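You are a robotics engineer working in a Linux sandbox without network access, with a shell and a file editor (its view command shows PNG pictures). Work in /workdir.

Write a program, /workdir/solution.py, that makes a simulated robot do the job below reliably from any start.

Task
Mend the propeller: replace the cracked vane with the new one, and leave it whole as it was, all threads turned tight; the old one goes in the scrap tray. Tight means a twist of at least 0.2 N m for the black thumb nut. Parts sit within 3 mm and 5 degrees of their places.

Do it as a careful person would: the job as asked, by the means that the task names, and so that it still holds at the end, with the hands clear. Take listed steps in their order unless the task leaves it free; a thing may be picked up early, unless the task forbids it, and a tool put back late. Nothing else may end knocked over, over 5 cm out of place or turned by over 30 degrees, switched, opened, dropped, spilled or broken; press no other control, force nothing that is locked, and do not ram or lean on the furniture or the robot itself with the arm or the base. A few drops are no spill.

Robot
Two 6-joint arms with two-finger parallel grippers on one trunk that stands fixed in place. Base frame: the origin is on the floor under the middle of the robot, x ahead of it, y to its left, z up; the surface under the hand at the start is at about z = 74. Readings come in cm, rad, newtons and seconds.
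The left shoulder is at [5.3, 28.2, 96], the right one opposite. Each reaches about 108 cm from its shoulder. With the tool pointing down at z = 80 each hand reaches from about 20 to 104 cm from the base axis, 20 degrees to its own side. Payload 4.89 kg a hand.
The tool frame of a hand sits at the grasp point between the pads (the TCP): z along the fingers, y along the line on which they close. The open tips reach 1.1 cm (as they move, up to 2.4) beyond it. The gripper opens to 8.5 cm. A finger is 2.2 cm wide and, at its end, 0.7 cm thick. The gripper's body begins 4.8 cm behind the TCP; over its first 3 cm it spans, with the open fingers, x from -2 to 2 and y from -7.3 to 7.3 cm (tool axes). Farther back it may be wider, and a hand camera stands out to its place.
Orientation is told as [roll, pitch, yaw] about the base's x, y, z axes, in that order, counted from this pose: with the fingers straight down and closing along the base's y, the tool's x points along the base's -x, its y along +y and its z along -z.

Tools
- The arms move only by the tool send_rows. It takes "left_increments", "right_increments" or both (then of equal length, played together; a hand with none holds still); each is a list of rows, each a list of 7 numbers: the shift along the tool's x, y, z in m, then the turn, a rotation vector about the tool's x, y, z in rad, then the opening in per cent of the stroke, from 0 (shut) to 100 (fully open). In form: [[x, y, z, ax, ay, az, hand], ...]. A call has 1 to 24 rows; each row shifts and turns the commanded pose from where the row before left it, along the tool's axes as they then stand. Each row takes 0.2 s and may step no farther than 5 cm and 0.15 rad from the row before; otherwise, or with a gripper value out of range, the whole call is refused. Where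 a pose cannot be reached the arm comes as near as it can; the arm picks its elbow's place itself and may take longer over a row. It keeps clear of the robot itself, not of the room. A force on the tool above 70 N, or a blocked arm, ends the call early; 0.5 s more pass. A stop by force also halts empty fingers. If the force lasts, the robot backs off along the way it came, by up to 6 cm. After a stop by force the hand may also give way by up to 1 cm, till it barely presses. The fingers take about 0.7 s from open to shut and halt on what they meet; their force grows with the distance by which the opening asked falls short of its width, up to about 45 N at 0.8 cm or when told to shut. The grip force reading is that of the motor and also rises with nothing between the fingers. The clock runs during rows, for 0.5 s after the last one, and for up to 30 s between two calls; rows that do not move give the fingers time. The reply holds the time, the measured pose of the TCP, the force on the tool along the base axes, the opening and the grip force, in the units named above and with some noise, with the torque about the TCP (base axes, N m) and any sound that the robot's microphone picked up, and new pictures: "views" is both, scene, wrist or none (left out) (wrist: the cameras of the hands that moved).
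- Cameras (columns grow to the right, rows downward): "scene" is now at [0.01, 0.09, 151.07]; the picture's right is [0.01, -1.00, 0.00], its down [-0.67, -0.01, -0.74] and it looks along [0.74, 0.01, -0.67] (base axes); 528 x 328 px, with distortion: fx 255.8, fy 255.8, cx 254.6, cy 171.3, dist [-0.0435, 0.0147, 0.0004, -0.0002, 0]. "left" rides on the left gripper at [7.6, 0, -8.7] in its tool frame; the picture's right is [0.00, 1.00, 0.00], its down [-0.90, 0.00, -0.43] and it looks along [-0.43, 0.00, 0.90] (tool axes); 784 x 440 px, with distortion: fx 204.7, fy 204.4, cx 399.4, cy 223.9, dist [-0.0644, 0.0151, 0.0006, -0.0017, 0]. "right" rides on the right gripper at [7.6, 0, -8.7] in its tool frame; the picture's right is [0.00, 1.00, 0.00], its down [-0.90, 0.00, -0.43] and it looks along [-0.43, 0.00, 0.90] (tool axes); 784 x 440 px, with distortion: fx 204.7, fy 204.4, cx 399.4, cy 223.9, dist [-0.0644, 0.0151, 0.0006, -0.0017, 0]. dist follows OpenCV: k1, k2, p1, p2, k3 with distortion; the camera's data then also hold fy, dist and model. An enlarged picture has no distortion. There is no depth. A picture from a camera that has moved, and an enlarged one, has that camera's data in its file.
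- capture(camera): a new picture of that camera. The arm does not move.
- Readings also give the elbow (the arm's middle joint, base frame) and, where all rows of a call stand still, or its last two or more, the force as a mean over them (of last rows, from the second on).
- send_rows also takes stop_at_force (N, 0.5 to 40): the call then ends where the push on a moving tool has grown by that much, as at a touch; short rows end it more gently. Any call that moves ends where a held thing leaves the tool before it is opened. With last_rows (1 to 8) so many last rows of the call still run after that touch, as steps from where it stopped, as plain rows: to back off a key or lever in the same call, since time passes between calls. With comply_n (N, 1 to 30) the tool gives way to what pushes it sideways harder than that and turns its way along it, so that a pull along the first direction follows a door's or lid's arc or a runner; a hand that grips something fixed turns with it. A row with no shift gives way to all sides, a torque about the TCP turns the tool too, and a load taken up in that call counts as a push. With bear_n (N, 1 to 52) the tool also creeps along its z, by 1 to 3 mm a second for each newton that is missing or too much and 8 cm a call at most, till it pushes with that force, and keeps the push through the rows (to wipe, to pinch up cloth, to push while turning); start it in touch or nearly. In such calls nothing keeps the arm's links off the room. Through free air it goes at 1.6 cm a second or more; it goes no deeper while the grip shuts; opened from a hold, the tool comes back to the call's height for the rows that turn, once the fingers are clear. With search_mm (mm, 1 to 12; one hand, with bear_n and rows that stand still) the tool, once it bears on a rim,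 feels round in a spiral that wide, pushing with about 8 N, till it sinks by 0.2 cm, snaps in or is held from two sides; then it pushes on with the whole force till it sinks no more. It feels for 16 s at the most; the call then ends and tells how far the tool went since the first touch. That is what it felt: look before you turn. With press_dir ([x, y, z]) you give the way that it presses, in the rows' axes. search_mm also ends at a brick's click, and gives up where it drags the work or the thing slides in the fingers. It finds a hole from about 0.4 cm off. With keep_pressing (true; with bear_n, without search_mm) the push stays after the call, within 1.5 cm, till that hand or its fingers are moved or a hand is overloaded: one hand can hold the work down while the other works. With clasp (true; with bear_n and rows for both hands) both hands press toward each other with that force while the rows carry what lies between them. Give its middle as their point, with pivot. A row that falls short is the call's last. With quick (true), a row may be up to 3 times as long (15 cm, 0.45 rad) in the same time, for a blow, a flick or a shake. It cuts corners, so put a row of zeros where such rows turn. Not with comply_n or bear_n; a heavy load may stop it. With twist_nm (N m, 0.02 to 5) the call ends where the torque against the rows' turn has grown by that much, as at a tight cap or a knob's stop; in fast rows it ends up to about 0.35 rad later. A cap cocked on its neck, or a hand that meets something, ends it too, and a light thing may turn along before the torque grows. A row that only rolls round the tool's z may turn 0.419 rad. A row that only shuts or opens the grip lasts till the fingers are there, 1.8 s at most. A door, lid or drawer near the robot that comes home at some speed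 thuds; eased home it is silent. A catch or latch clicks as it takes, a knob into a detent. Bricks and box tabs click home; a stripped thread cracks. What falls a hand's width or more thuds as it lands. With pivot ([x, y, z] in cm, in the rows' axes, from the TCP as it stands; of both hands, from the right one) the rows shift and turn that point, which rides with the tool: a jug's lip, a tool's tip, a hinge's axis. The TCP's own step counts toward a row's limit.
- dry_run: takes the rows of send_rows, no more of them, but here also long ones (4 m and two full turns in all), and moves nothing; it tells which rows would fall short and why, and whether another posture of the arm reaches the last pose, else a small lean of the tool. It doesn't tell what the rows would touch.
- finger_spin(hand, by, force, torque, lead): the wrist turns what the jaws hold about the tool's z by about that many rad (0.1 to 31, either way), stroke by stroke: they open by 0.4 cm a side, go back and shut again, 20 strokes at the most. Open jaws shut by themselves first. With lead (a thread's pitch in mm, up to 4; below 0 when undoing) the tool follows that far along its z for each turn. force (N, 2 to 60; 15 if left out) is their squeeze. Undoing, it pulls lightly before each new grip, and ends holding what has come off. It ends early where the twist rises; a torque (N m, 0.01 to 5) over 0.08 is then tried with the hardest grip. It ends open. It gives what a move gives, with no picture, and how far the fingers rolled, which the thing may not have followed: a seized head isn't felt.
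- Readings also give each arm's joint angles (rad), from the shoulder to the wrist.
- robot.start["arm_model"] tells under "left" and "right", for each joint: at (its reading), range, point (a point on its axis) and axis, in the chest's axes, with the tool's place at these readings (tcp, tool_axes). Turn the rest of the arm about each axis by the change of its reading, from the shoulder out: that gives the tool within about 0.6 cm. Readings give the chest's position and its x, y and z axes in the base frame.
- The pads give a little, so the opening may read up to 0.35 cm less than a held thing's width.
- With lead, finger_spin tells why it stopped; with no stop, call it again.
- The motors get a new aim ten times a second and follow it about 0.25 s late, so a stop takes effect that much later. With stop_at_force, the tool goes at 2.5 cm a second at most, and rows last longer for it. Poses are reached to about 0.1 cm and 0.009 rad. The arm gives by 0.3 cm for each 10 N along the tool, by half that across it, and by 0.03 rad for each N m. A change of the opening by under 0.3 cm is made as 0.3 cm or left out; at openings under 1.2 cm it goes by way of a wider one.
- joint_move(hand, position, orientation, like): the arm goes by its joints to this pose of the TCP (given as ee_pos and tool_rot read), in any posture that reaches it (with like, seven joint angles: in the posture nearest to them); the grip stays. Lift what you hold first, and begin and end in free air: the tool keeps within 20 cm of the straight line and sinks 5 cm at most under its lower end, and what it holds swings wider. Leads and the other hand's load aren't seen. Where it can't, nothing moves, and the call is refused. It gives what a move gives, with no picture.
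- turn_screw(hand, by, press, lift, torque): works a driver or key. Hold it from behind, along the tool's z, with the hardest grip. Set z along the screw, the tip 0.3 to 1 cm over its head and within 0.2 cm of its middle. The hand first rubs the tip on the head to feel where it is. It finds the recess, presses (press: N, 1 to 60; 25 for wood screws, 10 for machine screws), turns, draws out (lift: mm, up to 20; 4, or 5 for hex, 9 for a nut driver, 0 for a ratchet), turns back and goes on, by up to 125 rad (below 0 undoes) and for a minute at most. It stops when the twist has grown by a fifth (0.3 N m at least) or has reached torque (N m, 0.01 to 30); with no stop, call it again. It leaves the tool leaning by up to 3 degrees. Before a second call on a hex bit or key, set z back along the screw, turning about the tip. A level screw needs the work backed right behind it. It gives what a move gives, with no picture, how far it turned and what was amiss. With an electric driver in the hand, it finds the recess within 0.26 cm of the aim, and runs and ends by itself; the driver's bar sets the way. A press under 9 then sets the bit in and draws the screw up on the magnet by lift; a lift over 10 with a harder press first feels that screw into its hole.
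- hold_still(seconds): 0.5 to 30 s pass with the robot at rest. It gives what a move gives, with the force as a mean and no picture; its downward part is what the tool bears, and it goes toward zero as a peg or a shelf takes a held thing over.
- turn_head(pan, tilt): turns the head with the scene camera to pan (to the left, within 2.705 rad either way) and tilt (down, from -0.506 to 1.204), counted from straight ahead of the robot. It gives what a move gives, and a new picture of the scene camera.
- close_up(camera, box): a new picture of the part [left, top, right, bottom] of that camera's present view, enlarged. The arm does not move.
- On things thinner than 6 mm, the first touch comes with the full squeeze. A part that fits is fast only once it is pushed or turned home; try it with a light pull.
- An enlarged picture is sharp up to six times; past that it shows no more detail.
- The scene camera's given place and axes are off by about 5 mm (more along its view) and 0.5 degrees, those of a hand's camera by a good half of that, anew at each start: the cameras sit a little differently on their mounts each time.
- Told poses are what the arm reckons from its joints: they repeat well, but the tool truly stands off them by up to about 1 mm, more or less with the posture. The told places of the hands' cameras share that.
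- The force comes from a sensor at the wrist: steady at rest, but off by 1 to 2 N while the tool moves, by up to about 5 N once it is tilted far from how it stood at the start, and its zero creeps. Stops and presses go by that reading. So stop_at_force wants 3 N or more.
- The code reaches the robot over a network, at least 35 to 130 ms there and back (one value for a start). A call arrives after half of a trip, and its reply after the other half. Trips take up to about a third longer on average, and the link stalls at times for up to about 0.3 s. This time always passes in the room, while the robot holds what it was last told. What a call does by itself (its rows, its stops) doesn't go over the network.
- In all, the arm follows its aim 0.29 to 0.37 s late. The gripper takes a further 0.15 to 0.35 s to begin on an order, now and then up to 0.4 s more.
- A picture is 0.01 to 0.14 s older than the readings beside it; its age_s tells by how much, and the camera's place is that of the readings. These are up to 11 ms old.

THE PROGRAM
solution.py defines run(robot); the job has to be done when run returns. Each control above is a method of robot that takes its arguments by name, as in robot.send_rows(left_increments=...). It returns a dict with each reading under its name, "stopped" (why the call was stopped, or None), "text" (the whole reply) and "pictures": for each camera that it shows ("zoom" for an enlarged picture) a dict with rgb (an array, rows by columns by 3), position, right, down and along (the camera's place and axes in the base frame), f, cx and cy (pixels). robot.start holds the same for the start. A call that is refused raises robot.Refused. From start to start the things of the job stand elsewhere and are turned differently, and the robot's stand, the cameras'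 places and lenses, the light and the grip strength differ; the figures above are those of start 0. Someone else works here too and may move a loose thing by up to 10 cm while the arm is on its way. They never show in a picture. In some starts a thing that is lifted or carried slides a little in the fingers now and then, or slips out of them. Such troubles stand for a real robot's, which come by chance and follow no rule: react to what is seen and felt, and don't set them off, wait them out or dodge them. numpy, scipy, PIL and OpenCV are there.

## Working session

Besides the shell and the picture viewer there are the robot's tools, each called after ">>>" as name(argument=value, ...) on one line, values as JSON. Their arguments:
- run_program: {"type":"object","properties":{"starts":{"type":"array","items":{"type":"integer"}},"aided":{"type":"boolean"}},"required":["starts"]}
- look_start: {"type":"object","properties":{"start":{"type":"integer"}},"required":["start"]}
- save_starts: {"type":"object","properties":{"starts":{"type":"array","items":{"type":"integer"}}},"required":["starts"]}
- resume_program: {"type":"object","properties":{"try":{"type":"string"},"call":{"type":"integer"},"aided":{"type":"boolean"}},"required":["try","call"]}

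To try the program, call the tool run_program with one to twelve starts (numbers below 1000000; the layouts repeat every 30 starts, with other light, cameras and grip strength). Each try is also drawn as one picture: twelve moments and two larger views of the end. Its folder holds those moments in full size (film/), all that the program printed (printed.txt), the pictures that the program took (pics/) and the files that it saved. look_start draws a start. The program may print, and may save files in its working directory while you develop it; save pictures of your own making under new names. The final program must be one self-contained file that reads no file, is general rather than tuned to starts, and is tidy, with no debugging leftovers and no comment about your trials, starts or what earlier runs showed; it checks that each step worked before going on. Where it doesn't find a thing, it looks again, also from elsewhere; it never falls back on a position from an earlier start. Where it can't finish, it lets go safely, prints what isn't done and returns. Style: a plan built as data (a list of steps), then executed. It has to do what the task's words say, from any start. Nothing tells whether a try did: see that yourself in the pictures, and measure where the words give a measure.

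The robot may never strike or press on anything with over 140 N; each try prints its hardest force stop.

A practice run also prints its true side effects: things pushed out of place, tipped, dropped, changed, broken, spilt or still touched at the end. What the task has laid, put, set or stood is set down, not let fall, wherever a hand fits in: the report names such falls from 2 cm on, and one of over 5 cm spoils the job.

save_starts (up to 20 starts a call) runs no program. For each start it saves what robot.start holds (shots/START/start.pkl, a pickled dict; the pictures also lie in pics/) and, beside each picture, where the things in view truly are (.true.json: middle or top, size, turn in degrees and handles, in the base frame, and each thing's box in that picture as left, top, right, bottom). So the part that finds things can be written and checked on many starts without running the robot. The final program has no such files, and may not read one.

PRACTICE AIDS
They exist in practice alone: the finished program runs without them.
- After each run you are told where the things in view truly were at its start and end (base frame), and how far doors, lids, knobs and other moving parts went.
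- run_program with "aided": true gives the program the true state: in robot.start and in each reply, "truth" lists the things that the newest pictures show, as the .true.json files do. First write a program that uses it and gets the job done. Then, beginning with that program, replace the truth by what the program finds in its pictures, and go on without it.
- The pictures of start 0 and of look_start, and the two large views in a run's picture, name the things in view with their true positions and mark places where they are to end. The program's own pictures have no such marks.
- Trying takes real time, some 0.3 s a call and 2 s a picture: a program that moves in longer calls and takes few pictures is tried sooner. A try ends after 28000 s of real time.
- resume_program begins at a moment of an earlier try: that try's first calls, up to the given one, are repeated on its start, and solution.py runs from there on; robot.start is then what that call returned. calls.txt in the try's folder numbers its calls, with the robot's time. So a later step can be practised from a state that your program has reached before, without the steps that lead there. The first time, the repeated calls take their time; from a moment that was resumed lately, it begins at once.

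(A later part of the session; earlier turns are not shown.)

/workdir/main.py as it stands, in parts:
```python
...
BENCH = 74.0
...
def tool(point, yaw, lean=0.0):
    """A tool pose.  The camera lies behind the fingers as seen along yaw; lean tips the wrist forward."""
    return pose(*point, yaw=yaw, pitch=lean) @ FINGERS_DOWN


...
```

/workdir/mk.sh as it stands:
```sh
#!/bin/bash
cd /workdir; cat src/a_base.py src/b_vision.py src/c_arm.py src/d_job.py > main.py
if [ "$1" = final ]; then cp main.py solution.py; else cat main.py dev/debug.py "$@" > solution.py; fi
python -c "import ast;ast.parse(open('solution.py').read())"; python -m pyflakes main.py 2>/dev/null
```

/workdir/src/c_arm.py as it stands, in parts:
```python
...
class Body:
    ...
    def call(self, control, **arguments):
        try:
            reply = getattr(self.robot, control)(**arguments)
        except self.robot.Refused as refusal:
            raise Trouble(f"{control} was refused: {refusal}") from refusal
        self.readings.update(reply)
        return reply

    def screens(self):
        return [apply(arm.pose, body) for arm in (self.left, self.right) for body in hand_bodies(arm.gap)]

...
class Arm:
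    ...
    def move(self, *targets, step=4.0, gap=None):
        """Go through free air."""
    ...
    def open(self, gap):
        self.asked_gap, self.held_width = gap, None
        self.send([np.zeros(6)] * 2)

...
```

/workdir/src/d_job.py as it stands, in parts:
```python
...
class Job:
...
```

```bash
cd /workdir; sed -n 1,420p src/d_job.py
```

```text
# ---------------------------------------------------------------------- things

LEVEL = (1.0, 1.0, 0, 0, 0, 0.1)
DROOP = 0.05


class Thing:
    """Something that lies on the bench: how it looks, and where it was last seen."""

    name, radius, middle, spread = "", 5.0, (0, 0, 0), LEVEL
    yaws, map_scale, ground = (0.0,), 3.0, "green"

    def __init__(self, frame=None):
        self.pose = frame

    @property
    def centre(self):
        return apply(self.pose, self.middle)

    def refine(self, view, screens=()):
        """The fitted pose, if the view shows the thing about where it is expected."""
        result = fit([view], self.parts(), self.pose, self.spread, (0.8, 0.4, 0.2, 0.12), screens)
        return result.pose if result.share > 0.55 and result.count > 30 else None

    def spotted(self, frame):
        """Take a rough place from a map."""
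        self.pose = frame


class Propeller(Thing):
    """Its x runs along the vane that is to be changed."""

    name, radius, middle = "propeller", 7.5, (0, 0, HUB_TOP)
    yaws = np.radians(np.arange(0, 60, 4))

    def __init__(self):
        super().__init__()
        self.vanes, self.plate_on, self.clamped = set(range(6)), True, True
        self.first_stud = SIXTH / 2
        self.nut_rise = {k: 0.0 for k in range(3)}

    def seat(self):
        return pose(z=PLATE_SEAT + (0 if self.clamped else 0.07), yaw=self.first_stud)

    def stud(self, k, z=0.0):
        return pose(yaw=self.first_stud) @ stud_pose(k, z)

    def parts(self, without_nut=None):
        parts = [part for k in self.vanes
                 for part in moved(vane_parts(1.5), slot_pose(k, 0 if self.clamped else DROOP))]
        if self.plate_on:
            parts += moved(plate_parts(holes=False), self.seat())
        else:
            parts.append(Part(ring(HUB_RADIUS, HUB_TOP - 0.15), "grey", 0))
        for k in range(3):
            if k not in self.nut_rise:
                parts += moved([Part(np.r_[ring(0.33, HUB_TOP), ring(0.33, STUD_TOP)], None, 6)], self.stud(k))
            else:
                parts += moved(nut_parts(), self.stud(k, NUT_SEAT + self.nut_rise[k]))
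        return parts

    def patches(self):
        blade = vane_parts()[-1].points
        return [(apply(slot_pose(k), blade), "yellow") for k in range(6)] + [(ring(HUB_RADIUS, 0), "grey")]

    def spotted(self, frame):
        sixths = 0 if self.pose is None else round(wrap(heading(self.pose) - heading(frame)) / SIXTH)
        self.pose = frame @ pose(yaw=sixths * SIXTH)


class Plate(Thing):
    name, radius, middle = "clamp plate", 6.5, (0, 0, PLATE_THICK)

    def parts(self):
        return plate_parts(holes=True)

    def patches(self):
        return [(ring(HUB_RADIUS, 0), "grey")]

    def refine(self, view, screens=()):
        disc = fit([view], plate_parts(holes=False), self.pose, (1, 1, 0, 0, 0, 0), (0.8, 0.4, 0.2), screens)
        if disc.share < 0.55:
            return None
        angles = np.radians(np.arange(360))
        circle = view.project(apply(disc.pose, ring(STUD_CIRCLE, PLATE_THICK, 360)))[None]
        darkness = view.sample(view.ink("hole"), circle)[0]
        spots = gaussian_filter1d(darkness, 2.5, mode="wrap") - gaussian_filter1d(darkness, 10, mode="wrap")
        spots *= cv2.erode(view.sample(view.clear, circle), np.ones((1, 15), np.uint8))[0]
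        start = disc.pose @ pose(yaw=angles[spots.reshape(3, 120).sum(0).argmax()])
        result = fit([view], self.parts(), start, LEVEL, (0.25, 0.12), screens)
        return result.pose if result.share > 0.55 else None


class Nut(Thing):
    name, radius, middle, spread = "thumb nut", 3.5, (0, 0, 1.4), (1, 1, 0, 0, 0, 0)
    map_scale = 5.0

    def parts(self):
        return nut_parts()

    def patches(self):
        return [(ring(1.2, 0), "black")]


class Vane(Thing):
    radius, middle, spread = 6.0, (4.0, 0, 0.8), (1, 1, 0.4, 0.2, 0.05, 0.1)
    yaws = np.radians(np.arange(0, 360, 8))

    def __init__(self, name, frame=None, sunk=1.5):
        super().__init__(frame)
        self.name, self.sunk = name, sunk

    def parts(self):
        return vane_parts(self.sunk)

    def patches(self):
        return [(part.points, "yellow") for part in vane_parts()]

    def spotted(self, frame):
        self.pose = frame @ (pose(z=0.85, pitch=DROOP) if self.sunk else pose(z=0.1))


class Tray(Thing):
    name, radius, middle = "scrap tray", 13.0, (0, 0, TRAY_RIM / 2)
    yaws, map_scale = np.radians(np.arange(0, 180, 6)), 2.0

    def parts(self):
        return tray_parts()

    def patches(self):
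        return [(tray_parts()[0].points, "red")]

    def refine(self, view, screens=()):
        result = fit([view], self.parts(), self.pose, self.spread, (2.0, 1.0, 0.5), screens)
        return result.pose if result.share > 0.55 and result.count > 20 else None

    def distance(self, points):
        """How far these points lie outside the tray in the plan view."""
        beyond = abs(apply(inverse(self.pose), points)[..., :2]) - [TRAY_LENGTH / 2, TRAY_WIDTH / 2]
        return np.linalg.norm(np.maximum(beyond, 0), axis=-1)


# ------------------------------------------------------------------------- job

HOVER = BENCH + 9.2             # the fingertips clear everything on the propeller
OVER_STUDS = BENCH + STUD_TOP + 0.3
OVER_BLADES = BENCH + 4.0
NUT_GRIP = NUT_HEIGHT + 1.62    # from the nut's foot up to the tool, the fingertips staying above the boss
BOSS_GRIP = 3.3
NUT_GAP, BOSS_GAP, NECK_GAP, BLADE_GAP = 3.4, 3.9, 2.0, 7.0
STROKE = 5.8
STROKE_RISE = THREAD_PITCH * STROKE / (2 * math.pi)
PINCH_LEAN, STEADY_LEAN = 0.44, -0.56
TIGHT, LEAST_TIGHT = 0.33, 0.25     # N m, both well over the 0.2 that is asked


def pinch(vane):
    """The tool pose that takes a vane by the top of its neck, the camera straight over the root."""
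    corner = apply(vane, [3.5, 0, ROOT_HEIGHT / 2]) + 0.22 * UP
    return tool(corner, heading(vane), PINCH_LEAN) @ pose(x=1.1, z=-2.47)


class Job:
    def __init__(self, robot):
        self.body = Body(robot)
        self.arms = (self.body.right, self.body.left)
        self.propeller, self.tray = Propeller(), Tray()
        self.new_vane, self.old_vane = Vane("new vane"), Vane("cracked vane")
        self.plate, self.loose_nuts = Plate(), []
        self.worker = self.helper = self.home = self.bench = self.steadied = None

    # .................................................................. finding

    def spot(self, thing, views, near, distance):
        """Look for the thing on a map made of the views; tell whether it is there."""
        plan = Plan(views, near, distance + 17, BENCH + thing.middle[2] * 0.8, thing.map_scale)
        allowed = plan.within(near, distance) & (plan.within(self.arms[0].shoulder, 108)
                                                 | plan.within(self.arms[1].shoulder, 108))
        if isinstance(thing, Vane) and self.propeller.pose is not None:
            allowed &= ~plan.within(self.propeller.centre, HUB_RADIUS + 1)
        for other in self.loose_nuts:
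            if other is not thing and isinstance(thing, Nut):
                allowed &= ~plan.within(other.centre, 2.0)
        score, frame = plan.match(thing.patches(), thing.yaws, allowed, thing.ground)
        if score > 0.4:
            thing.spotted(frame)
        return score > 0.4

    def overview(self, arm, point, side=0.0):
        """A pose from which the camera looks down on the point and all around it."""
        outward = bearing(arm.shoulder, point)
        distance = min(apart(arm.shoulder, point) - 5, 88)
        where = apply(pose(*arm.shoulder[:2], BENCH + 22, outward), [distance, side, 0])
        return tool(where, outward, -0.3)

    def search(self, arm, thing):
        """Find a thing that is not where it was, from here and then from elsewhere."""
        near = thing.centre
        if self.spot(thing, [arm.view()], near, 14):
            return
        for side, distance in ((0, 16), (-12, 25), (12, 35)):
            arm.lift(HOVER)
            arm.move(self.overview(arm, near, side))
            if self.spot(thing, [arm.view()], near, distance):
                return
        raise Trouble(f"the {thing.name} is nowhere to be seen")

    def sight(self, arm, thing, screens=()):
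        """Measure the thing from where the arm stands; tell whether it was about where expected."""
        frame = thing.refine(arm.look(thing.centre, thing.radius), screens)
        if frame is not None:
            thing.pose = frame
        return frame is not None

    def approach(self, arm, thing, hover, gap=None, screens=lambda: ()):
        """Go to hover() and measure the thing from there, following it if it has been moved."""
        first = thing.pose
        for _ in range(5):
            arm.move(hover(), gap=gap)
            if not self.sight(arm, thing, screens()):
                self.search(arm, thing)
            elif arm.miss(hover()) < 1.5:
                if thing is self.propeller and apart(place(first), place(thing.pose)) > 2.5:
                    self.home = thing.pose @ inverse(first) @ self.home
                return
        raise Trouble(f"the {thing.name} could not be measured")

    def survey(self):
        start = self.body.robot.start["pictures"]
        views = [View(start[arm.side], screens=self.body.screens()) for arm in self.arms]
        missing = [self.propeller, self.tray, self.new_vane]
        for ahead, aside in ((80, 20), (88, 38), (72, 15)):
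            for arm in self.arms:
                arm.move(tool([ahead, math.copysign(aside, arm.shoulder[1]), BENCH + 27], 0, -0.3))
            views += [arm.view() for arm in self.arms]
            missing = [thing for thing in missing if not self.spot(thing, views, (85, 0), 65)]
            if not missing:
                break
            views = views[-2:]
        if missing:
            raise Trouble("not found: " + ", ".join(thing.name for thing in missing))
        self.bench = Plan(views, (80, 0), (35, 75), BENCH, 2.0)
        self.worker = min(self.arms, key=lambda arm: apart(arm.shoulder, self.propeller.centre))
        self.helper = self.body.other(self.worker)

    def retire(self, arm):
        """Take an empty hand up and out of the other's way."""
        arm.lift(HOVER + 3)
        side = math.copysign(1, arm.shoulder[1])
        y = side * max(38.0, side * self.propeller.centre[1] + 38)
        arm.move(tool([62, y, BENCH + 24], arm.azimuth([62, y])))

    def crack_shares(self, arm):
        shares = [None] * 6
        for side in (0, -10, 10):
            if None in shares:
                arm.move(self.overview(arm, self.propeller.centre, side))
            for k in range(6):
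                if shares[k] is None:
                    vane = self.propeller.pose @ slot_pose(k)
                    shares[k] = crack_share(arm.look(apply(vane, [8, 0, 1]), 6), vane)
        if None in shares:
            raise Trouble("not every blade could be seen")
        return np.array(shares)

    def study_propeller(self):
        """Tell which way the nuts stand and which vane is cracked."""
        arm, propeller = self.worker, self.propeller
        self.retire(self.helper)
        arm.move(self.overview(arm, propeller.centre))
        view, trials = arm.look(propeller.centre, 11), []
        for propeller.first_stud in (SIXTH / 2, -SIXTH / 2):
            result = fit([view], propeller.parts(), propeller.pose, LEVEL, (1.2, 0.6, 0.3))
            trials.append((result.share, propeller.first_stud, result.pose))
        share, propeller.first_stud, frame = max(trials, key=lambda trial: trial[0])
        if share < 0.6:
            self.search(arm, propeller)
            raise Trouble("the propeller does not look as expected")
        propeller.pose = frame
        shares = self.crack_shares(arm)
        cracked = int(shares.argmax())
        if shares[cracked] < max(0.004, 3 * np.sort(shares)[-2]):
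            raise Trouble("no single vane stands out as cracked")
        propeller.pose = self.home = frame @ pose(yaw=cracked * SIXTH)
        propeller.first_stud -= cracked * SIXTH

    def calibrate(self, side):
        """Learn how a hand's camera truly sits by viewing the propeller from several sides."""
        arm, propeller = getattr(self.body, side), self.propeller
        self.retire(self.body.other(arm))

        def vantage(turn, higher=0.0):
            short = max(0.0, apart(arm.shoulder, propeller.centre) - 88)
            point = apply(pose(*propeller.centre, bearing(propeller.centre, arm.shoulder)), [short, 0, 0])
            return arm.upright(point, HOVER + higher + 0.3 * short, turn)

        self.approach(arm, propeller, lambda: vantage(-1.7), FULL_GAP)
        views = []
        for turn, higher in ((-1.7, 0), (0, 4), (1.7, 0)):
            arm.move(vantage(turn, higher))
            views.append(arm.look(propeller.centre, propeller.radius))
        result = fit(views, propeller.parts(), propeller.pose, LEVEL, (0.7, 0.35, 0.18, 0.1), calibrate=True)
        if result.share < 0.6:
            raise Trouble(f"the views of the {side} camera do not agree")
        arm.correction, propeller.pose = result.correction, result.pose

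    # .................................................................. parking

    def free_spot(self, radius, start, arms, reach=88.0):
        """The nearest clear place on the bench that these arms reach."""
        plan = self.bench
        bare = cv2.morphologyEx(plan.colour["green"].astype(np.uint8), cv2.MORPH_CLOSE, np.ones((3, 3), np.uint8))
        room = cv2.distanceTransform(np.pad(bare, 1), cv2.DIST_L2, 5)[1:-1, 1:-1] / plan.scale

        def distance(point):
            return np.hypot(plan.points[..., 0] - point[0], plan.points[..., 1] - point[1])

        others = [(self.propeller.centre, PROPELLER_RADIUS + 1), (self.new_vane.centre, 8.0)]
        others += [(nut.centre, 2.0) for nut in self.loose_nuts]
        others += [] if self.propeller.plate_on else [(self.plate.centre, HUB_RADIUS)]
        room = np.min([room, self.tray.distance(plan.points)] + [distance(at) - size for at, size in others], 0)
        if self.steadied is not None:
            line = apply(inverse(self.steadied), plan.points)
            room = np.minimum(room, np.hypot(np.minimum(line[..., 0] - 13, 0), line[..., 1]) - 18)
        cost = distance(start) + 6 * np.maximum(0, radius + 2.5 - room)
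        for arm in arms:
            cost += 10 * np.maximum(0, distance(arm.shoulder) - reach)
        cost[room < radius] = np.inf
        if np.isinf(cost.min()):
            raise Trouble("there is no free place on the bench")
        return plan.points[np.unravel_index(cost.argmin(), cost.shape)].copy()

    def set_down(self, arm, target, gap):
        """Lower what is held until it rests at the target pose of the tool, and let go."""
        arm.move(raised(target, 0.7), step=1.5)
        if not arm.feel(raised(target, -0.8)):
            raise Trouble("nothing was felt under the held thing")
        arm.open(gap)
        arm.lift(HOVER)

    # ................................................................ steadying

    def draw_nearer(self):
        """Slide the propeller toward the working arm if a nut lies at the end of its reach."""
        arm, propeller = self.worker, self.propeller
        for _ in range(4):
            studs = [place(propeller.pose @ propeller.stud(k)) for k in range(3)]
            distances = [apart(arm.shoulder, stud) for stud in studs]
            if all(arm.reaches(arm.upright(stud, HOVER + 1.0)) for stud in studs):
                return
            k = int(np.argmin(distances))
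            self.over_stud(k, 0.0)
            arm.move(self.nut_hold(k, 0.0), step=1.5)
            arm.grip(NUT_WIDTH)
            pull = max(distances) - 89.8
            direction = bearing(place(arm.pose), arm.shoulder)
            arm.move(pose(pull * math.cos(direction), pull * math.sin(direction)) @ arm.pose, step=0.3)
            arm.open(NUT_GAP)
            arm.lift(HOVER)
            self.over_stud(k, 0.0)
        raise Trouble("the far nut stays out of reach")

    def steady(self):
        """Put the helping hand's fingers astride a blade, so that the propeller cannot spin."""
        arm, propeller = self.helper, self.propeller
        self.unsteady()
        choices = []
        for k in range(6):
            line = propeller.pose @ pose(yaw=k * SIXTH)
            height = finger_length(BLADE_GAP) * math.cos(STEADY_LEAN) - 1.1 * math.sin(STEADY_LEAN)
            hold = tool(apply(line, [13.3, 0, height]), heading(line) + math.pi, STEADY_LEAN)
            turn = wrap(heading(line) - bearing(propeller.centre, arm.shoulder))
            cost = abs(turn + math.copysign(0.2, arm.shoulder[1])) + 0.5 * (k == 0)
            under = apply(line, [[13.3, -4, 0], [13.3, 4, 0], [24, 0, 0], [27, 0, 0]])
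            cost += 1.0 * (self.tray.distance(under).min() < 3.5)
            if abs(turn) < 1.4 and arm.reaches(hold, raised(hold, 7)):
                choices.append((cost, line, hold))
        if not choices:
            raise Trouble("the helping hand reaches no blade")
        _, line, hold = min(choices, key=lambda choice: choice[0])
        arm.move(raised(hold, 9), raised(hold, 4.5), gap=BLADE_GAP)
        arm.settle(raised(hold, 4.5), 0.12)
        arm.feel(raised(hold, -0.3), step=0.2)
        self.steadied = line
        if arm.pose[2, 3] > hold[2, 3] + 0.4:
            self.unsteady()
            self.over_stud(0, 0.0)
            raise Trouble("the helping hand did not get astride the blade")

    def unsteady(self):
        if self.steadied is not None:
            self.steadied = None
            self.helper.lift(BENCH + 11, step=1.0)
            self.retire(self.helper)

    def keep_steady(self):
        """Renew the helping hand's hold if the propeller is no longer in it."""
        if self.steadied is not None:
            blades = [apply(self.propeller.pose @ pose(yaw=k * SIXTH), [13.3, 0, 0]) for k in range(6)]
            if min(apart(blade, apply(self.steadied, [13.3, 0, 0])) for blade in blades) < 2.0:
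                return False
        self.steady()
        return True

    # ..................................................................... nuts

    def nut_hold(self, k, turn):
        propeller = self.propeller
        stud = place(propeller.pose @ propeller.stud(k))
        return self.worker.upright(stud, BENCH + NUT_SEAT + max(0.0, propeller.nut_rise[k]) + NUT_GRIP, turn)

    def over_stud(self, k, turn):
        def hover():
            return self.worker.upright(place(self.propeller.pose @ self.propeller.stud(k)), HOVER, turn)

        self.approach(self.worker, self.propeller, hover, NUT_GAP)

    def measure_nut(self, k):
```

```bash
cd /workdir; sed -n 420,883p src/d_job.py
```

```text
    def measure_nut(self, k):
        """How far nut k stands above its seat; None if there is no nut on that stud."""
        propeller = self.propeller
        seat = propeller.pose @ propeller.stud(k, NUT_SEAT)
        view = self.worker.look(apply(seat, [0, 0, 1.5]), 3.0)
        result = fit([view], nut_parts(), raised(seat, propeller.nut_rise.get(k, 0.3)), (0.03, 0.03, 1, 0, 0, 0))
        return result.pose[2, 3] - seat[2, 3] if result.share > 0.55 else None

    def take_hold_of_nut(self, k, turn):
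        """Bring the open fingers down round nut k, the propeller being held."""
        self.over_stud(k, turn)
        if self.keep_steady():
            self.over_stud(k, turn)
        rise = self.measure_nut(k)
        if rise is None:
            raise Trouble(f"there is no nut on stud {k + 1}")
        self.propeller.nut_rise[k] = rise
        hold = self.nut_hold(k, turn)
        self.worker.settle(raised(hold, 1.5), 0.08)
        if self.worker.feel(hold, force=6, step=0.4):
            raise Trouble("a finger came down on the nut")
        self.worker.settle(hold, 0.08, tries=3)

    def stroke(self, direction, rise, **options):
        arm = self.worker
        stopped = arm.roll(direction * min(STROKE, arm.room_to_roll(direction)), 0.0, rise, **options)
        if abs(arm.gap - NUT_WIDTH) > 0.3:
            raise Trouble("the nut is not between the fingers")
        return stopped

    def wind_back(self, k, direction):
        arm = self.worker
        rise = self.nut_hold(k, 0.0)[2, 3] - arm.pose[2, 3]
        arm.roll(-direction * arm.room_to_roll(-direction), NUT_GAP, float(np.clip(rise, -0.25, 0.25)))

    def take_off_nut(self, k):
        arm, propeller = self.worker, self.propeller
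        if k not in propeller.nut_rise:
            return
        self.take_hold_of_nut(k, -STROKE / 2)
        empty = arm.load()
        for _ in range(14):
            self.stroke(-1, 0.4 * STROKE_RISE)
            propeller.nut_rise[k] += STROKE_RISE
            if propeller.nut_rise[k] > THREAD_LENGTH + 0.02:
                propeller.nut_rise[k] = THREAD_LENGTH
                low = arm.pose
                arm.move(raised(low, 0.45), step=0.15)
                if arm.load() - empty < 1.5:
                    break
                arm.move(low, step=0.15)
            self.wind_back(k, -1)
        else:
            raise Trouble(f"nut {k + 1} does not come off its thread")
        stud = place(propeller.pose @ propeller.stud(k))
        spot = self.free_spot(3.0, stud, [arm])
        del propeller.nut_rise[k]
        propeller.clamped = bool(propeller.nut_rise)
        nut = Nut(pose(*spot))
        self.loose_nuts.append(nut)
        arm.held_width = NUT_WIDTH
        arm.lift(OVER_STUDS + NUT_GRIP, step=0.5)
        arm.move(*self.way_out(arm, stud, spot, NUT_GRIP, 2.0), step=2.0)
        self.set_down(arm, arm.upright(spot, BENCH + NUT_GRIP, 2.0), NUT_GAP + 0.6)
        self.approach(arm, nut, lambda: arm.upright(nut.centre, HOVER, 2.0))

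    def way_out(self, arm, stud, spot, grip, turn):
        """Poses that carry a nut from over its stud, round the other nuts, to over a place on the bench."""
        centre = self.propeller.centre
        first, last = bearing(centre, stud), bearing(centre, spot)
        swing = wrap(last - first)
        angles = first + swing * np.linspace(0, 1, 1 + math.ceil(abs(swing) / 0.8))
        points = [apply(pose(*centre, angle), [8.0, 0, 0]) for angle in angles]
        heights = [OVER_STUDS] + [OVER_BLADES] * len(points)
        return [arm.upright(point, z + grip, turn) for point, z in zip(points + [spot], heights)]

    def pick_nut(self, nut, turn):
        arm = self.worker
        self.approach(arm, nut, lambda: arm.upright(nut.centre, HOVER - 1.5, turn), NUT_GAP + 0.4)
        hold = arm.upright(nut.centre, BENCH + NUT_GRIP - 0.15, turn)
        arm.move(raised(hold, 1.5))
        arm.settle(raised(hold, 1.5), 0.06)
        if arm.feel(hold, force=6, step=0.4):
            raise Trouble("a finger came down on the nut")
        arm.grip(NUT_WIDTH)
        return inverse(arm.pose) @ pose(*place(arm.pose)[:2], BENCH, arm.yaw)

    def held_nut(self, held):
        """The held nut's pose in the tool frame, as the camera shows it."""
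        arm = self.worker
        middle = pose(z=1.8)
        view = arm.look(apply(arm.pose @ held, [0, 0, 1.2]), 2.5)
        result = fit([view], moved(nut_parts(), inverse(middle)), arm.pose @ held @ middle,
                     (0.3, 0.02, 0.15, 0.005, 0.04, 0), (0.6, 0.3, 0.12))
        if result.share < 0.55:
            raise Trouble("the nut does not sit in the fingers as it should")
        return inverse(arm.pose) @ result.pose @ inverse(middle)

    def work_in(self, arm, target, slack, search):
        """Lower a held part over the studs to the target, feeling round for them if it meets their tops."""
        arm.feel(raised(target, -0.1), step=0.12)
        for _ in range(2):
            if arm.pose[2, 3] > target[2, 3] + slack:
                arm.send([np.zeros(6)] * 3, bear_n=6, search_mm=search)
        return arm.pose[2, 3] < target[2, 3] + slack

    def put_on_nut(self, k):
        arm, propeller = self.worker, self.propeller
        if k in propeller.nut_rise:
            return
        nut = min(self.loose_nuts, key=lambda loose: apart(loose.centre, propeller.centre))

        def stud():
            return place(propeller.pose @ propeller.stud(k))

        turn = float(np.clip(wrap(bearing(propeller.centre, stud()) - arm.azimuth(stud())), -2.4, 2.4))
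        held = self.pick_nut(nut, turn)
        arm.lift(OVER_BLADES + NUT_GRIP)
        arm.move(*self.way_out(arm, stud(), nut.centre, NUT_GRIP, turn)[-2::-1], step=2.0)

        def over(z):
            return pose(*stud()[:2], z, arm.azimuth(stud()) + turn) @ inverse(held)

        self.approach(arm, propeller, lambda: over(OVER_STUDS + 0.1),
                      screens=lambda: [apply(arm.pose @ held, part.points) for part in nut_parts()[:2]])
        held = self.held_nut(held)
        arm.settle(over(OVER_STUDS), 0.05)
        if not self.work_in(arm, over(BENCH + NUT_SEAT + THREAD_LENGTH), 0.35, 4):
            raise Trouble(f"the nut did not go onto stud {k + 1}")
        arm.open(NUT_GAP)
        arm.lift(HOVER)
        self.loose_nuts.remove(nut)
        propeller.nut_rise[k] = THREAD_LENGTH

    def run_down_nut(self, k):
        """Spin nut k down until it meets the plate."""
        propeller = self.propeller
        for _ in range(3):
            self.take_hold_of_nut(k, STROKE / 2)
            for _ in range(math.ceil(propeller.nut_rise[k] / STROKE_RISE) + 2):
                stopped = self.stroke(1, -STROKE_RISE, twist_nm=0.12)
                propeller.nut_rise[k] = max(0.0, propeller.nut_rise[k] - STROKE_RISE)
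                if stopped:
                    break
                self.wind_back(k, 1)
            self.worker.open(NUT_GAP)
            self.worker.lift(HOVER)
            propeller.clamped = True
            self.sight(self.worker, propeller)
            rise = self.measure_nut(k)
            if stopped and rise is not None and rise < 0.2:
                return
        raise Trouble(f"nut {k + 1} does not run down to the plate")

    def tighten_nut(self, k):
        """Turn nut k in small steps until the wrist feels the twist that is wanted."""
        arm = self.worker
        self.take_hold_of_nut(k, 2.4)
        zero = []
        for _ in range(3):
            self.body.call("hold_still", seconds=0.5)
            zero.append(arm.reading("ft_torque")[2])
        arm.grip(NUT_WIDTH)
        twists = [0.0]
        while arm.room_to_roll(1) > 0.4:
            arm.roll(0.3 if twists[-1] < 0.17 and len(twists) > 1 else 0.14, 0.0, pace=0.07)
            twists.append(float(arm.reading("ft_torque")[2] - np.mean(zero)))
            slipping = len(twists) > 8 and np.median(twists[-8:]) > LEAST_TIGHT
            if min(twists[-2:]) > TIGHT - 0.04 and twists[-1] > TIGHT or slipping:
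                break
        arm.open(NUT_GAP)
        arm.lift(HOVER)
        if np.median(twists[-3:]) < LEAST_TIGHT and min(twists[-2:]) < LEAST_TIGHT:
            raise Trouble(f"nut {k + 1} is not tight yet")
        print(f"nut {k + 1} took {max(twists):.2f} N m")

    # .................................................................... plate

    def boss_hold(self, plate, above=0.0):
        """The tool pose on the boss with two holes in sight and the last joint nearest its middle."""
        arm, centre = self.worker, place(plate)
        turn = min((wrap(heading(plate @ stud_pose(k)) - arm.azimuth(centre)) for k in range(3)), key=abs)
        return arm.upright(centre, centre[2] + BOSS_GRIP + above, turn)

    def take_boss(self, plate):
        arm = self.worker
        hold = self.boss_hold(plate)
        arm.move(raised(hold, 1.8))
        arm.settle(raised(hold, 1.8), 0.07)
        if arm.feel(hold, force=6, step=0.4):
            raise Trouble("a finger came down on the boss")
        arm.grip(BOSS_WIDTH)

    def turn_for_vane(self):
        """The least turn of the propeller after which the hands can get at the vane's slot."""
        for turn in sorted(np.radians(np.arange(-20, 21, 2)), key=abs):
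            holds = [pinch(self.propeller.pose @ pose(yaw=turn + extra) @ slot_pose(0)) for extra in (-0.06, 0, 0.06)]
            if self.body.right.reaches(*holds, raised(holds[1], 4.5)):
                return turn
        raise Trouble("the vane's slot is out of reach")

    def slide_hub(self, goal):
        """Slide the propeller, held by the boss of its plate, to another pose on the bench."""
        arm = self.worker
        arm.move(goal @ inverse(self.propeller.pose) @ arm.pose, step=0.4)
        self.propeller.pose = goal

    def take_off_plate(self):
        arm, propeller = self.worker, self.propeller
        if not propeller.plate_on:
            return
        self.approach(arm, propeller, lambda: at_height(self.boss_hold(propeller.pose @ propeller.seat()), HOVER),
                      BOSS_GAP)
        turn = self.turn_for_vane()
        empty = arm.load()
        self.take_boss(propeller.pose @ propeller.seat())
        if turn:
            self.slide_hub(propeller.pose @ pose(yaw=turn))
            arm.roll(math.copysign(0.015, turn), 0.0)
            arm.held_width = BOSS_WIDTH
        held = inverse(arm.pose) @ propeller.pose @ propeller.seat()
        spot = self.free_spot(HUB_RADIUS + 1, propeller.centre, [arm])
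        arm.lift(OVER_STUDS + BOSS_GRIP, step=0.4)
        if arm.load() - empty > 3.5:
            self.set_down(arm, propeller.pose @ propeller.seat() @ inverse(held), BOSS_GAP)
            raise Trouble("the plate sticks on the studs")
        propeller.plate_on = False
        turn = wrap(arm.yaw - arm.azimuth(propeller.centre))
        rest = arm.upright(spot, BENCH + BOSS_GRIP, turn)
        self.plate.pose = at_height(rest @ held, BENCH)
        clear = apply(pose(*propeller.centre, bearing(propeller.centre, spot)), [10.5, 0, 0])
        arm.move(arm.upright(clear, OVER_STUDS + BOSS_GRIP, turn), raised(rest, OVER_BLADES - BENCH), step=2.0)
        self.set_down(arm, rest, BOSS_GAP + 0.4)
        self.approach(arm, self.plate, lambda: at_height(self.boss_hold(self.plate.pose), HOVER))

    def put_on_plate(self):
        arm, propeller, plate = self.worker, self.propeller, self.plate
        if propeller.plate_on:
            return
        self.retire(self.helper)
        self.approach(arm, propeller, lambda: at_height(self.boss_hold(propeller.pose @ propeller.seat()), HOVER),
                      FULL_GAP)
        self.approach(arm, plate, lambda: at_height(self.boss_hold(plate.pose), HOVER), BOSS_GAP)
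        self.take_boss(plate.pose)
        held = inverse(arm.pose) @ plate.pose
        held = held @ pose(yaw=2 * SIXTH * round(wrap(arm.yaw - heading(plate.pose)) / (2 * SIXTH)))
        arm.lift(OVER_STUDS + BOSS_GRIP + 0.1)

        def over(z):
            seat = propeller.pose @ propeller.seat()
            return pose(*place(seat)[:2], z, tool_yaw(self.boss_hold(seat))) @ inverse(held)

        measured = propeller.pose
        self.approach(arm, propeller, lambda: over(OVER_STUDS + 0.1),
                      screens=lambda: [apply(arm.pose @ held, np.r_[ring(5.3, 0), ring(5.3, PLATE_THICK)])])
        if apart(place(measured), place(propeller.pose)) < 0.4:
            propeller.pose = measured
        result = fit([arm.look(apply(arm.pose @ held, plate.middle), plate.radius)], plate.parts(),
                     arm.pose @ held, (0.4, 0.2, 0.2, 0.01, 0.04, 0.04))
        if result.share < 0.55:
            raise Trouble("the plate does not sit in the fingers as it should")
        held = inverse(arm.pose) @ result.pose
        arm.settle(over(OVER_STUDS), 0.05)
        if not self.work_in(arm, over(BENCH + PLATE_SEAT), 0.35, 3):
            raise Trouble("the plate did not go onto the studs")
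        propeller.plate_on = True
        back = wrap(heading(self.home) - heading(propeller.pose))
        if abs(back) > 0.08:
            self.slide_hub(propeller.pose @ pose(yaw=back))
        arm.open(BOSS_GAP)
        arm.lift(HOVER)

    # .................................................................... vanes

    def pick_vane(self, arm, vane):
        """Pinch the vane's neck and draw it up; gives its pose in the tool frame."""
        self.approach(arm, vane, lambda: raised(pinch(vane.pose), 3.5), NECK_GAP)
        hold = pinch(vane.pose)
        arm.move(raised(hold, 1.1), step=1.5)
        arm.settle(raised(hold, 1.1), 0.06)
        if arm.feel(hold, force=3.0, step=0.08):
            if arm.pose[2, 3] > hold[2, 3] + 0.3:
                raise Trouble("a finger came down on the vane")
            arm.send([np.r_[arm.pose[:3, :3].T @ (0.06 * UP), 0, 0, 0]])
        arm.grip(NECK_WIDTH)
        held = inverse(arm.pose) @ vane.pose
        arm.move(raised(arm.pose, 2.2), step=0.3)
        return self.held_vane(arm, held)

    def held_vane(self, arm, held):
        """The held vane's pose in the tool frame, as its root shows it."""
        neck = pose(x=3.1, z=1.35)
        expected = inverse(arm.pose) @ pose(*place(arm.pose), arm.yaw)
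        grip = held @ neck
        pitch = math.atan2(-(inverse(expected) @ grip)[2, 0], (inverse(expected) @ grip)[0, 0])
        grip[:3, :3], grip[1, 3] = (expected @ pose(pitch=pitch))[:3, :3], 0.0
        view = arm.look(apply(arm.pose @ grip, [-2.0, 0, 0]), 2.5)
        result = fit([view], moved(vane_parts()[:2], inverse(neck)), arm.pose @ grip,
                     (0.3, 0.05, 0.02, 0.003, 0.04, 0.02), (0.6, 0.3, 0.12, 0.06))
        if result.share < 0.55:
            raise Trouble("the vane does not sit in the fingers as it should")
        return inverse(arm.pose) @ result.pose @ inverse(neck)

    def tray_rests(self):
        """Poses in which a vane lies on the tray's floor, the middle ones first."""
        shifts = [(0, 0), (1.5, 0), (-1.5, 0), (0, 1.5), (0, -1.5), (1.5, 1.5), (1.5, -1.5), (-1.5, 1.5), (-1.5, -1.5)]
        return [self.tray.pose @ pose(x, y, TRAY_FLOOR + 0.3, yaw) @ pose(x=-6.2)
                for x, y in shifts for yaw in (0, math.pi)]

    def rest_in_tray(self, arm):
        rests = [rest for rest in self.tray_rests() if arm.reaches(pinch(rest), raised(pinch(rest), 4.5), spare=0.15)]
        return min(rests[:2], key=lambda rest: apart(arm.shoulder, apply(rest, [12, 0, 0])), default=None)

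    def scrap_old_vane(self):
        propeller, vane = self.propeller, self.old_vane
        for _ in range(2):
            if 0 in propeller.vanes:
                vane.pose = propeller.pose @ slot_pose(0, DROOP)
            hold = pinch(vane.pose)
            able = [arm for arm in self.arms[::-1] if arm.reaches(hold, raised(hold, 4.5), spare=0.09)]
            if not able:
                raise Trouble("no hand reaches the cracked vane")
            arm = max(able, key=lambda candidate: self.rest_in_tray(candidate) is not None)
            self.retire(self.body.other(arm))
            if 0 in propeller.vanes:
                self.approach(arm, propeller, lambda: raised(pinch(propeller.pose @ slot_pose(0)), 4.5), NECK_GAP)
                vane.pose = propeller.pose @ slot_pose(0, DROOP)
            held = self.pick_vane(arm, vane)
            propeller.vanes.discard(0)
            vane.sunk = 0.0
            arm.lift(arm.pose[2, 3] + OVER_STUDS + 0.5 - (arm.pose @ held)[2, 3])
            if self.rest_in_tray(arm) is not None:
                return self.lay_in_tray(arm, held)
            spot = self.free_spot(7.5, (80, 0), self.arms, reach=86)
            vane.pose = pose(*spot, math.pi) @ pose(x=-6.2, z=0.3)
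            arm.move(at_height(vane.pose @ inverse(held), arm.pose[2, 3]), step=2.0)
            self.set_down(arm, vane.pose @ inverse(held), NECK_GAP)
        raise Trouble("the cracked vane could not be brought to the tray")

    def lay_in_tray(self, arm, held):
        vane = self.old_vane

        def rest():
            frame = self.rest_in_tray(arm)
            if frame is None:
                raise Trouble("the tray is out of reach")
            return frame

        arm.move(at_height(rest(), OVER_STUDS + 0.5) @ inverse(held), step=2.0)
        self.approach(arm, self.tray, lambda: at_height(rest(), OVER_STUDS + 0.5) @ inverse(held))
        vane.pose = rest()
        self.set_down(arm, vane.pose @ inverse(held), NECK_GAP + 0.6)
        arm.move(self.overview(arm, self.tray.centre))
        vane.ground = "red"
        if not self.spot(vane, [arm.view()], self.tray.centre, 10):
            raise Trouble("the cracked vane is not seen in the tray")

    def fit_new_vane(self):
        arm, propeller, vane = self.body.right, self.propeller, self.new_vane
        if 0 in propeller.vanes:
            return
        self.retire(self.body.left)
        arm.lift(HOVER + 2)
        arm.move(raised(pinch(vane.pose), 8))
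        held = self.pick_vane(arm, vane)
        vane.sunk = 0.0

        def over(z):
            return at_height(propeller.pose @ pose(x=0.06) @ slot_pose(0, 0.02), z) @ inverse(held)

        def screens():
            return [apply(arm.pose @ held, part.points) for part in vane_parts()]

        arm.lift(arm.pose[2, 3] + OVER_STUDS + 0.5 - (arm.pose @ held)[2, 3])
        arm.move(over(OVER_STUDS + 0.5), step=2.0)
        self.approach(arm, propeller, lambda: over(OVER_STUDS + 0.5), screens=screens)
        held = self.held_vane(arm, held)
        self.approach(arm, propeller, lambda: over(BENCH + HUB_TOP + 0.7), screens=screens)
        held = self.held_vane(arm, held)
        arm.settle(over(BENCH + HUB_TOP + 0.3), 0.04, tries=8)
        arm.feel(over(BENCH + ROOT_FLOOR - 0.05), force=3.0, step=0.08)
        if (arm.pose @ held)[2, 3] > BENCH + ROOT_FLOOR + 0.5:
            raise Trouble("the root did not go into its slot")
        arm.open(NECK_GAP)
        arm.move(raised(arm.pose, 3.5), step=1.0)
        propeller.vanes.add(0)
        vane.pose, vane.sunk = propeller.pose @ slot_pose(0, DROOP), 1.5
        seated = vane.pose
        if not self.sight(arm, vane) or np.linalg.norm(apply(vane.pose, [1, 0, 1.6]) - apply(seated, [1, 0, 1.6])) > 0.35:
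            raise Trouble("the new vane does not sit in its slot")
        arm.lift(HOVER + 2)

    # ................................................................... ending

    def inspect(self):
        arm, propeller = self.worker, self.propeller
        self.approach(arm, propeller, lambda: arm.upright(propeller.centre, HOVER), FULL_GAP)
        if self.crack_shares(arm).max() > 0.004:
            raise Trouble("a blade still shows a crack")

    def clear_hands(self):
        self.steadied = None
        for arm in self.arms:
            arm.lift(HOVER + 3, step=1.0)
        for arm in self.arms:
            self.retire(arm)

    def let_go(self):
        """Lower whatever is held until it rests, then open the hands and raise them."""
        for arm in self.arms:
            if arm is self.helper and self.steadied is not None:
                continue
            if arm.held_width:
                arm.feel(at_height(arm.pose, BENCH + 2.5), step=0.25)
            if arm.asked_gap == 0:
                arm.open(arm.gap + 1.0)
            arm.lift(HOVER, step=1.0)


# ------------------------------------------------------------------------ plan

Step = namedtuple("Step", "title action arguments", defaults=[()])
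NUTS = range(3)
PLAN = [
    Step("find the propeller, the new vane and the tray", Job.survey),
    Step("find the cracked vane", Job.study_propeller),
    Step("check the left camera", Job.calibrate, ("left",)),
    Step("check the right camera", Job.calibrate, ("right",)),
    Step("bring the nuts within reach", Job.draw_nearer),
    *[Step(f"take off nut {k + 1}", Job.take_off_nut, (k,)) for k in NUTS],
    Step("release the propeller", Job.unsteady),
    Step("take off the clamp plate", Job.take_off_plate),
    Step("put the cracked vane in the scrap tray", Job.scrap_old_vane),
    Step("fit the new vane", Job.fit_new_vane),
    Step("put the clamp plate back", Job.put_on_plate),
    *[step for k in NUTS for step in (Step(f"put nut {k + 1} on its stud", Job.put_on_nut, (k,)),
                                      Step(f"run nut {k + 1} down", Job.run_down_nut, (k,)))],
    *[Step(f"tighten nut {k + 1}", Job.tighten_nut, (k,)) for k in NUTS],
    *[Step(f"check that nut {k + 1} is still tight", Job.tighten_nut, (k,)) for k in NUTS],
    Step("release the propeller", Job.unsteady),
    Step("look the propeller over", Job.inspect),
    Step("take the hands clear", Job.clear_hands),
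]
ATTEMPTS = 3


def carry_out(job, step):
    for _ in range(ATTEMPTS):
        try:
            step.action(job, *step.arguments)
            return True
        except Trouble as trouble:
            print(f"{step.title}: {trouble}")
            job.let_go()
    return False


def run(robot):
    job = Job(robot)
    for index, step in enumerate(PLAN):
        if not carry_out(job, step):
            print("Not done: " + "; ".join(left.title for left in PLAN[index:]))
            return
        print(f"done: {step.title}")
```

```bash
cd /workdir; cat dev/debug.py dev/t3.py dev/vis.py dev/reach.py; ls shots/0 shots/0/pics; cat shots/0/pics/000_scene.true.json | head -80
```

```text
# ===== development wrapper =====
import pickle as _pk, sys as _sys, time as _time
_T0=_time.process_time()
def _show(T): return np.r_[T[:3,3].round(2),np.degrees(Rotation.from_matrix(T[:3,:3]).as_euler('xyz'))[::-1].round(1)].tolist()
_S={'n':0,'body':None,'truth':{}}
_call=Body.call
def _dcall(self,control,**kw):
    _S['n']+=1; _S['body']=self
    r=_call(self,control,**kw)
    if r.get('stopped'):
        side='left' if 'left_increments' in kw else 'right'
        print('      #%d t%.0f STOP %s %s F%s'%(_S['n'],self.readings['clock'],r['stopped'][:100].split(';')[0],r.get(side+'_ee_pos'),r.get(side+'_ft_force')))
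    for k,v in r.items():
        if ('sound' in k or 'heard' in k or 'out of reach' in k or 'short' in k): print('      #%d %s: %s'%(_S['n'],k,v))
    for l in r.get('text','').split('\n'):
        if any(w in l for w in ('thud','crack','click','microphone')) and 'cracked vane' not in l: print('      #%d TEXT %s'%(_S['n'],l[:200]))
    if r.get('truth'): _S['truth']=[t for t in r['truth'] if 'centre' in t]
    return r
Body.call=_dcall
_fit=fit
def _near(p):
    if not _S['truth']: return ''
    t=min(_S['truth'],key=lambda t:np.linalg.norm(np.array(t['centre'])-p)); return ' | %s %s %s t%s'%(t['name'][-9:],t['centre'],t['yaw'],t['tilt'])
def fit(views,parts,start,spread,*a,**k):
    r=_fit(views,parts,start,spread,*a,**k)
    who=_sys._getframe(1); name=who.f_code.co_name+':'+getattr(who.f_locals.get('self'),'name','')
    pts=np.concatenate([p.points for p in parts]); mid=apply(r.pose,(pts.max(0)+pts.min(0))/2)
    print('    #%d t%.0f fit %s %s sh %.2f n %d'%(_S['n'],_S['body'].readings['clock'],name,_show(r.pose),r.share,r.count)+_near(mid)+(' corr %s'%untwist(r.correction).round(4).tolist() if k.get('calibrate') else ''))
    return r
_match=Plan.match
def _dmatch(self,patches,yaws,allowed,ground='green'):
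    r=_match(self,patches,yaws,allowed,ground); print('    #%d match %s %.2f %s'%(_S['n'],_sys._getframe(1).f_locals.get('thing',Thing).name,r[0],None if r[1] is None else _show(r[1])[:4])); return r
Plan.match=_dmatch
_cs=Job.crack_shares
def _dcs(self,arm):
    r=_cs(self,arm); print('    cracks',r.round(4).tolist()); return r
Job.crack_shares=_dcs
_settle=Arm.settle
def _dsettle(self,target,within,tries=5):
    n=_S['n']; _settle(self,target,within,tries); print('      #%d settle %d calls, off %s'%(_S['n'],_S['n']-n,(place(self.pose)-place(target)).round(2).tolist()))
Arm.settle=_dsettle
_roll=Arm.roll
def _droll(self,angle,gap,*a,**k):
    r=_roll(self,angle,gap,*a,**k)
    if gap==0: print('      #%d roll %.2f p %s F %s Tz %s gap %.2f'%(_S['n'],angle,self.reading('ee_pos').tolist(),self.reading('ft_force').tolist(),self.reading('ft_torque')[2],self.gap))
    return r
Arm.roll=_droll
_load=Arm.load
def _dload(self):
    r=_load(self); print('      load %.2f'%r); return r
Arm.load=_dload
_carry=carry_out
def _state(job):
    import copy
    d={k:v for k,v in job.__dict__.items() if k not in ('body','arms','worker','helper')}
    def plain(v):
        if isinstance(v,(Thing,Plan)): return ('obj',type(v).__name__,{a:b for a,b in v.__dict__.items()})
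        if isinstance(v,list): return [plain(x) for x in v]
        return v
    d={k:plain(v) for k,v in d.items()}
    return dict(job=d,worker=job.worker and job.worker.side,arms={a.side:dict(correction=a.correction,asked_gap=a.asked_gap,held_width=a.held_width) for a in job.arms},n=_S['n'],start=job.body.robot.start)
def carry_out(job,step):
    i=[k for k,s in enumerate(PLAN) if s is step][0]
    print('== step %d %s  (call %d, t %.0f, cpu %.0f)'%(i,step.title,_S['n'],job.body.readings['clock'],_time.process_time()-_T0))
    st=_state(job)
    if i>0: st['start']=None
    if i>1: st['job']['bench']=None
    _pk.dump(st,open('state%02d.pkl'%i,'wb'))
    return _carry(job,step)
exec(open('main.py').read())
import pickle,sys,time; sys.path.insert(0,'dev'); from reach import lay
class Rb: pass
for s in range(0,30,3):
    r=Rb(); r.start=pickle.load(open(f'shots/{s}/start.pkl','rb')); J=Job(r); T=lay(s)
    views=[View(r.start['pictures'][a.side],screens=J.body.screens()) for a in J.arms]
    t=time.time(); out=[]
    for th in (J.propeller,J.tray,J.new_vane):
        ok=J.spot(th,views,(85,0),65); out.append((ok,ok and np.r_[th.centre[:2].round(1),round(math.degrees(heading(th.pose)))].tolist()))
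    print(s,out,round(time.time()-t,1),[(t['centre'][:2],t['yaw']) for t in T if t['name'] in('propeller hub','scrap tray')])
import pickle,math,sys,time,numpy as np,cv2
from PIL import Image
exec(open('/workdir/src/a_base.py').read()+open('/workdir/src/b_vision.py').read())
def load(path,corr=np.eye(4)):
    d=pickle.load(open(path+'.pkl','rb')); d['rgb']=np.array(Image.open(path+'.png'))[...,:3]
    H=None
    if 'pose' in d: H=np.eye(4); H[:3,3],H[:3,:3]=d['pose']
    v=View(d,corr,[] if H is None else [apply(H,b) for b in hand_bodies(d.get('gap',8.53))]); v.hand=H; v.truth=d.get('truth'); return v
def draw(v,parts,frame,screens=(),reach=0.12):
    im=v.rgb.astype(np.uint8).copy()
    cs,_=cv2.findContours(1-v.clear,cv2.RETR_LIST,cv2.CHAIN_APPROX_NONE); cv2.drawContours(im,cs,-1,(0,255,255),1)
    for ink,P,n in outline(v,parts,frame,screens):
        px=v.project(apply(frame,P)); sc=v.scale(apply(frame,P)); off=find_edges(v,ink,px,n,max(reach,0.3 if ink=='blade' else 0)*sc)
        for p,nn,o in zip(px,n,off):
            if np.isnan(o): cv2.circle(im,tuple(np.round(p).astype(int)),2,(255,0,0),-1)
            else:
                cv2.line(im,tuple(np.round(p).astype(int)),tuple(np.round(p+o*nn).astype(int)),(255,0,255),1); cv2.circle(im,tuple(np.round(p).astype(int)),1,(0,0,255),-1)
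    return im
def mont(ims,cols=2,name='/workdir/pics/m.png'):
    h=max(i.shape[0] for i in ims); w=max(i.shape[1] for i in ims)
    W=np.zeros((h*((len(ims)+cols-1)//cols),w*cols,3),np.uint8)
    for k,i in enumerate(ims): W[h*(k//cols):h*(k//cols)+i.shape[0],w*(k%cols):w*(k%cols)+i.shape[1]]=i
    Image.fromarray(W).save(name)
def show(T): return np.r_[T[:3,3].round(3),np.degrees(Rotation.from_matrix(T[:3,:3]).as_euler('xyz'))[::-1].round(2)].tolist()
import pickle,json,glob,math,numpy as np
from scipy.spatial.transform import Rotation as Rot
def lay(s):
    T={}
    for f in glob.glob(f'shots/{s}/pics/*.true.json'):
        d=json.load(open(f)); 
        for t in (d if isinstance(d,list) else d.get('things',d.get('truth'))):
            if 'centre' in t: T[(t['name'],tuple(t['centre']))]=t
    return list(T.values())
if __name__=='__main__':
  for s in range(30):
    T=lay(s); g=lambda n:[t for t in T if t['name']==n]
    h=np.array(g('propeller hub')[0]['centre'][:2]); c=g('cracked vane')[0]; tr=g('scrap tray')
    nv=[t for t in g('vane') if np.linalg.norm(np.array(t['centre'][:2])-h)>14]
    R=np.array([6,-42]);L=np.array([6,42]); n=np.linalg.norm
    tr=tr or [{"centre":[0,0],"yaw":0}]; t=np.array(tr[0]["centre"][:2])
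    lf=g('propeller leaflet')
    print(s,'hub',h,'dR %.1f dL %.1f'%(n(h-R),n(h-L)),'crack',c['yaw'],'new',nv[0]['centre'][:2] if nv else None,'tray',t,tr[0]['yaw'],'dR %.0f dL %.0f'%(n(t-R),n(t-L)),'leaf',lf[0]['centre'][:2] if lf else None, sorted(set(t['name'] for t in T)-{'propeller hub','vane','cracked vane','scrap tray','propeller leaflet','clamp plate','black thumb nut'}))
shots/0:
pics
start.pkl

shots/0/pics:
000_left.json
000_left.png
000_left.true.json
000_right.json
000_right.png
000_right.true.json
000_scene.json
000_scene.png
000_scene.true.json
{"time_s": 0.0, "things": [{"name": "propeller hub", "centre": [85.8, -5.6, 76.3], "size": [10.4, 10.4, 4.6], "yaw": -124.0, "tilt": 0, "foot_top_z": [74.0, 78.6], "box": [257, 170, 278, 180]}, {"name": "vane", "centre": [80.8, -12.9, 75.5], "size": [12.4, 5.7, 2.6], "yaw": -124.0, "tilt": 0, "foot_top_z": [74.2, 76.8], "box": [278, 171, 301, 189]}, {"name": "vane", "centre": [89.6, -13.5, 75.5], "size": [12.4, 5.7, 2.6], "yaw": -64.0, "tilt": 0, "foot_top_z": [74.2, 76.8], "box": [279, 156, 299, 170]}, {"name": "vane", "centre": [94.5, -6.2, 75.5], "size": [12.4, 5.7, 2.6], "yaw": -4.0, "tilt": 0, "foot_top_z": [74.2, 76.8], "box": [264, 149, 276, 161]}, {"name": "vane", "centre": [90.7, 1.7, 75.5], "size": [12.4, 5.7, 2.6], "yaw": 56.0, "tilt": 0, "foot_top_z": [74.2, 76.8], "box": [239, 156, 259, 167]}, {"name": "vane", "centre": [81.9, 2.3, 75.5], "size": [12.4, 5.7, 2.6], "yaw": 116.0, "tilt": 0, "foot_top_z": [74.2, 76.8], "box": [236, 171, 259, 182]}, {"name": "vane", "centre": [81.3, -35.5, 75.4], "size": [12.4, 5.7, 2.6], "yaw": 0.0, "tilt": 5, "foot_top_z": [73.5, 77.2], "box": [328, 168, 343, 187]}, {"name": "clamp plate", "centre": [85.8, -5.6, 77.2], "size": [10.4, 10.4, 1.9], "yaw": -124.0, "tilt": 0,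 "foot_top_z": [76.3, 78.2], "box": [257, 160, 280, 177]}, {"name": "black thumb nut", "centre": [85.5, -9.4, 78.0], "size": [2.4, 2.4, 2.3], "yaw": -124.0, "tilt": 0, "foot_top_z": [76.9, 79.2], "box": [275, 163, 281, 170]}, {"name": "black thumb nut", "centre": [89.2, -3.9, 78.0], "size": [2.4, 2.4, 2.3], "yaw": -124.0, "tilt": 0, "foot_top_z": [76.9, 79.2], "box": [262, 157, 268, 163]}, {"name": "black thumb nut", "centre": [82.6, -3.4, 78.0], "size": [2.4, 2.4, 2.3], "yaw": -124.0, "tilt": 0, "foot_top_z": [76.9, 79.2], "box": [262, 167, 267, 173]}, {"name": "cracked vane", "centre": [77.0, -4.9, 75.5], "size": [12.4, 5.7, 2.6], "yaw": 176.0, "tilt": 0, "foot_top_z": [74.2, 76.8], "box": [260, 177, 275, 195]}, {"name": "scrap tray", "top": [84.4, 40.5, 74.4], "size": [12.0, 18.0], "yaw": -113.0}, {"name": "scrap tray", "centre": [84.4, 40.5, 75.7], "size": [13.0, 19.0, 3.5], "yaw": -113.0, "tilt": 0, "foot_top_z": [74.0, 77.5], "box": [137, 151, 191, 191]}]}
```

View /workdir/start0/pics/000_scene.png

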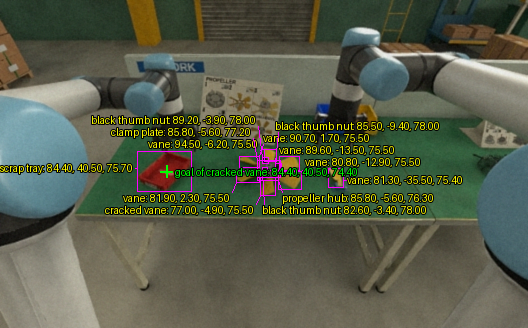

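```bash
cd /workdir; cat > dev/s1.py <<'EOF'

def run(robot):
    job=Job(robot); out={'start':robot.start,'views':[]}
    for arm in job.arms:
        arm.move(tool([80, math.copysign(20, arm.shoulder[1]), BENCH + 27], 0, -0.3))
    for arm in job.arms:
        r=job.body.call("capture",camera=arm.side)
        out['views'].append((r['pictures'][arm.side],job.body.screens(),r.get('truth')))
    r=job.body.call("capture",camera='scene'); out['scene']=(r['pictures']['scene'],r.get('truth'))
    _pk.dump(out,open('survey.pkl','wb'))
EOF
./mk.sh dev/s1.py
```

```text
(no output)
```

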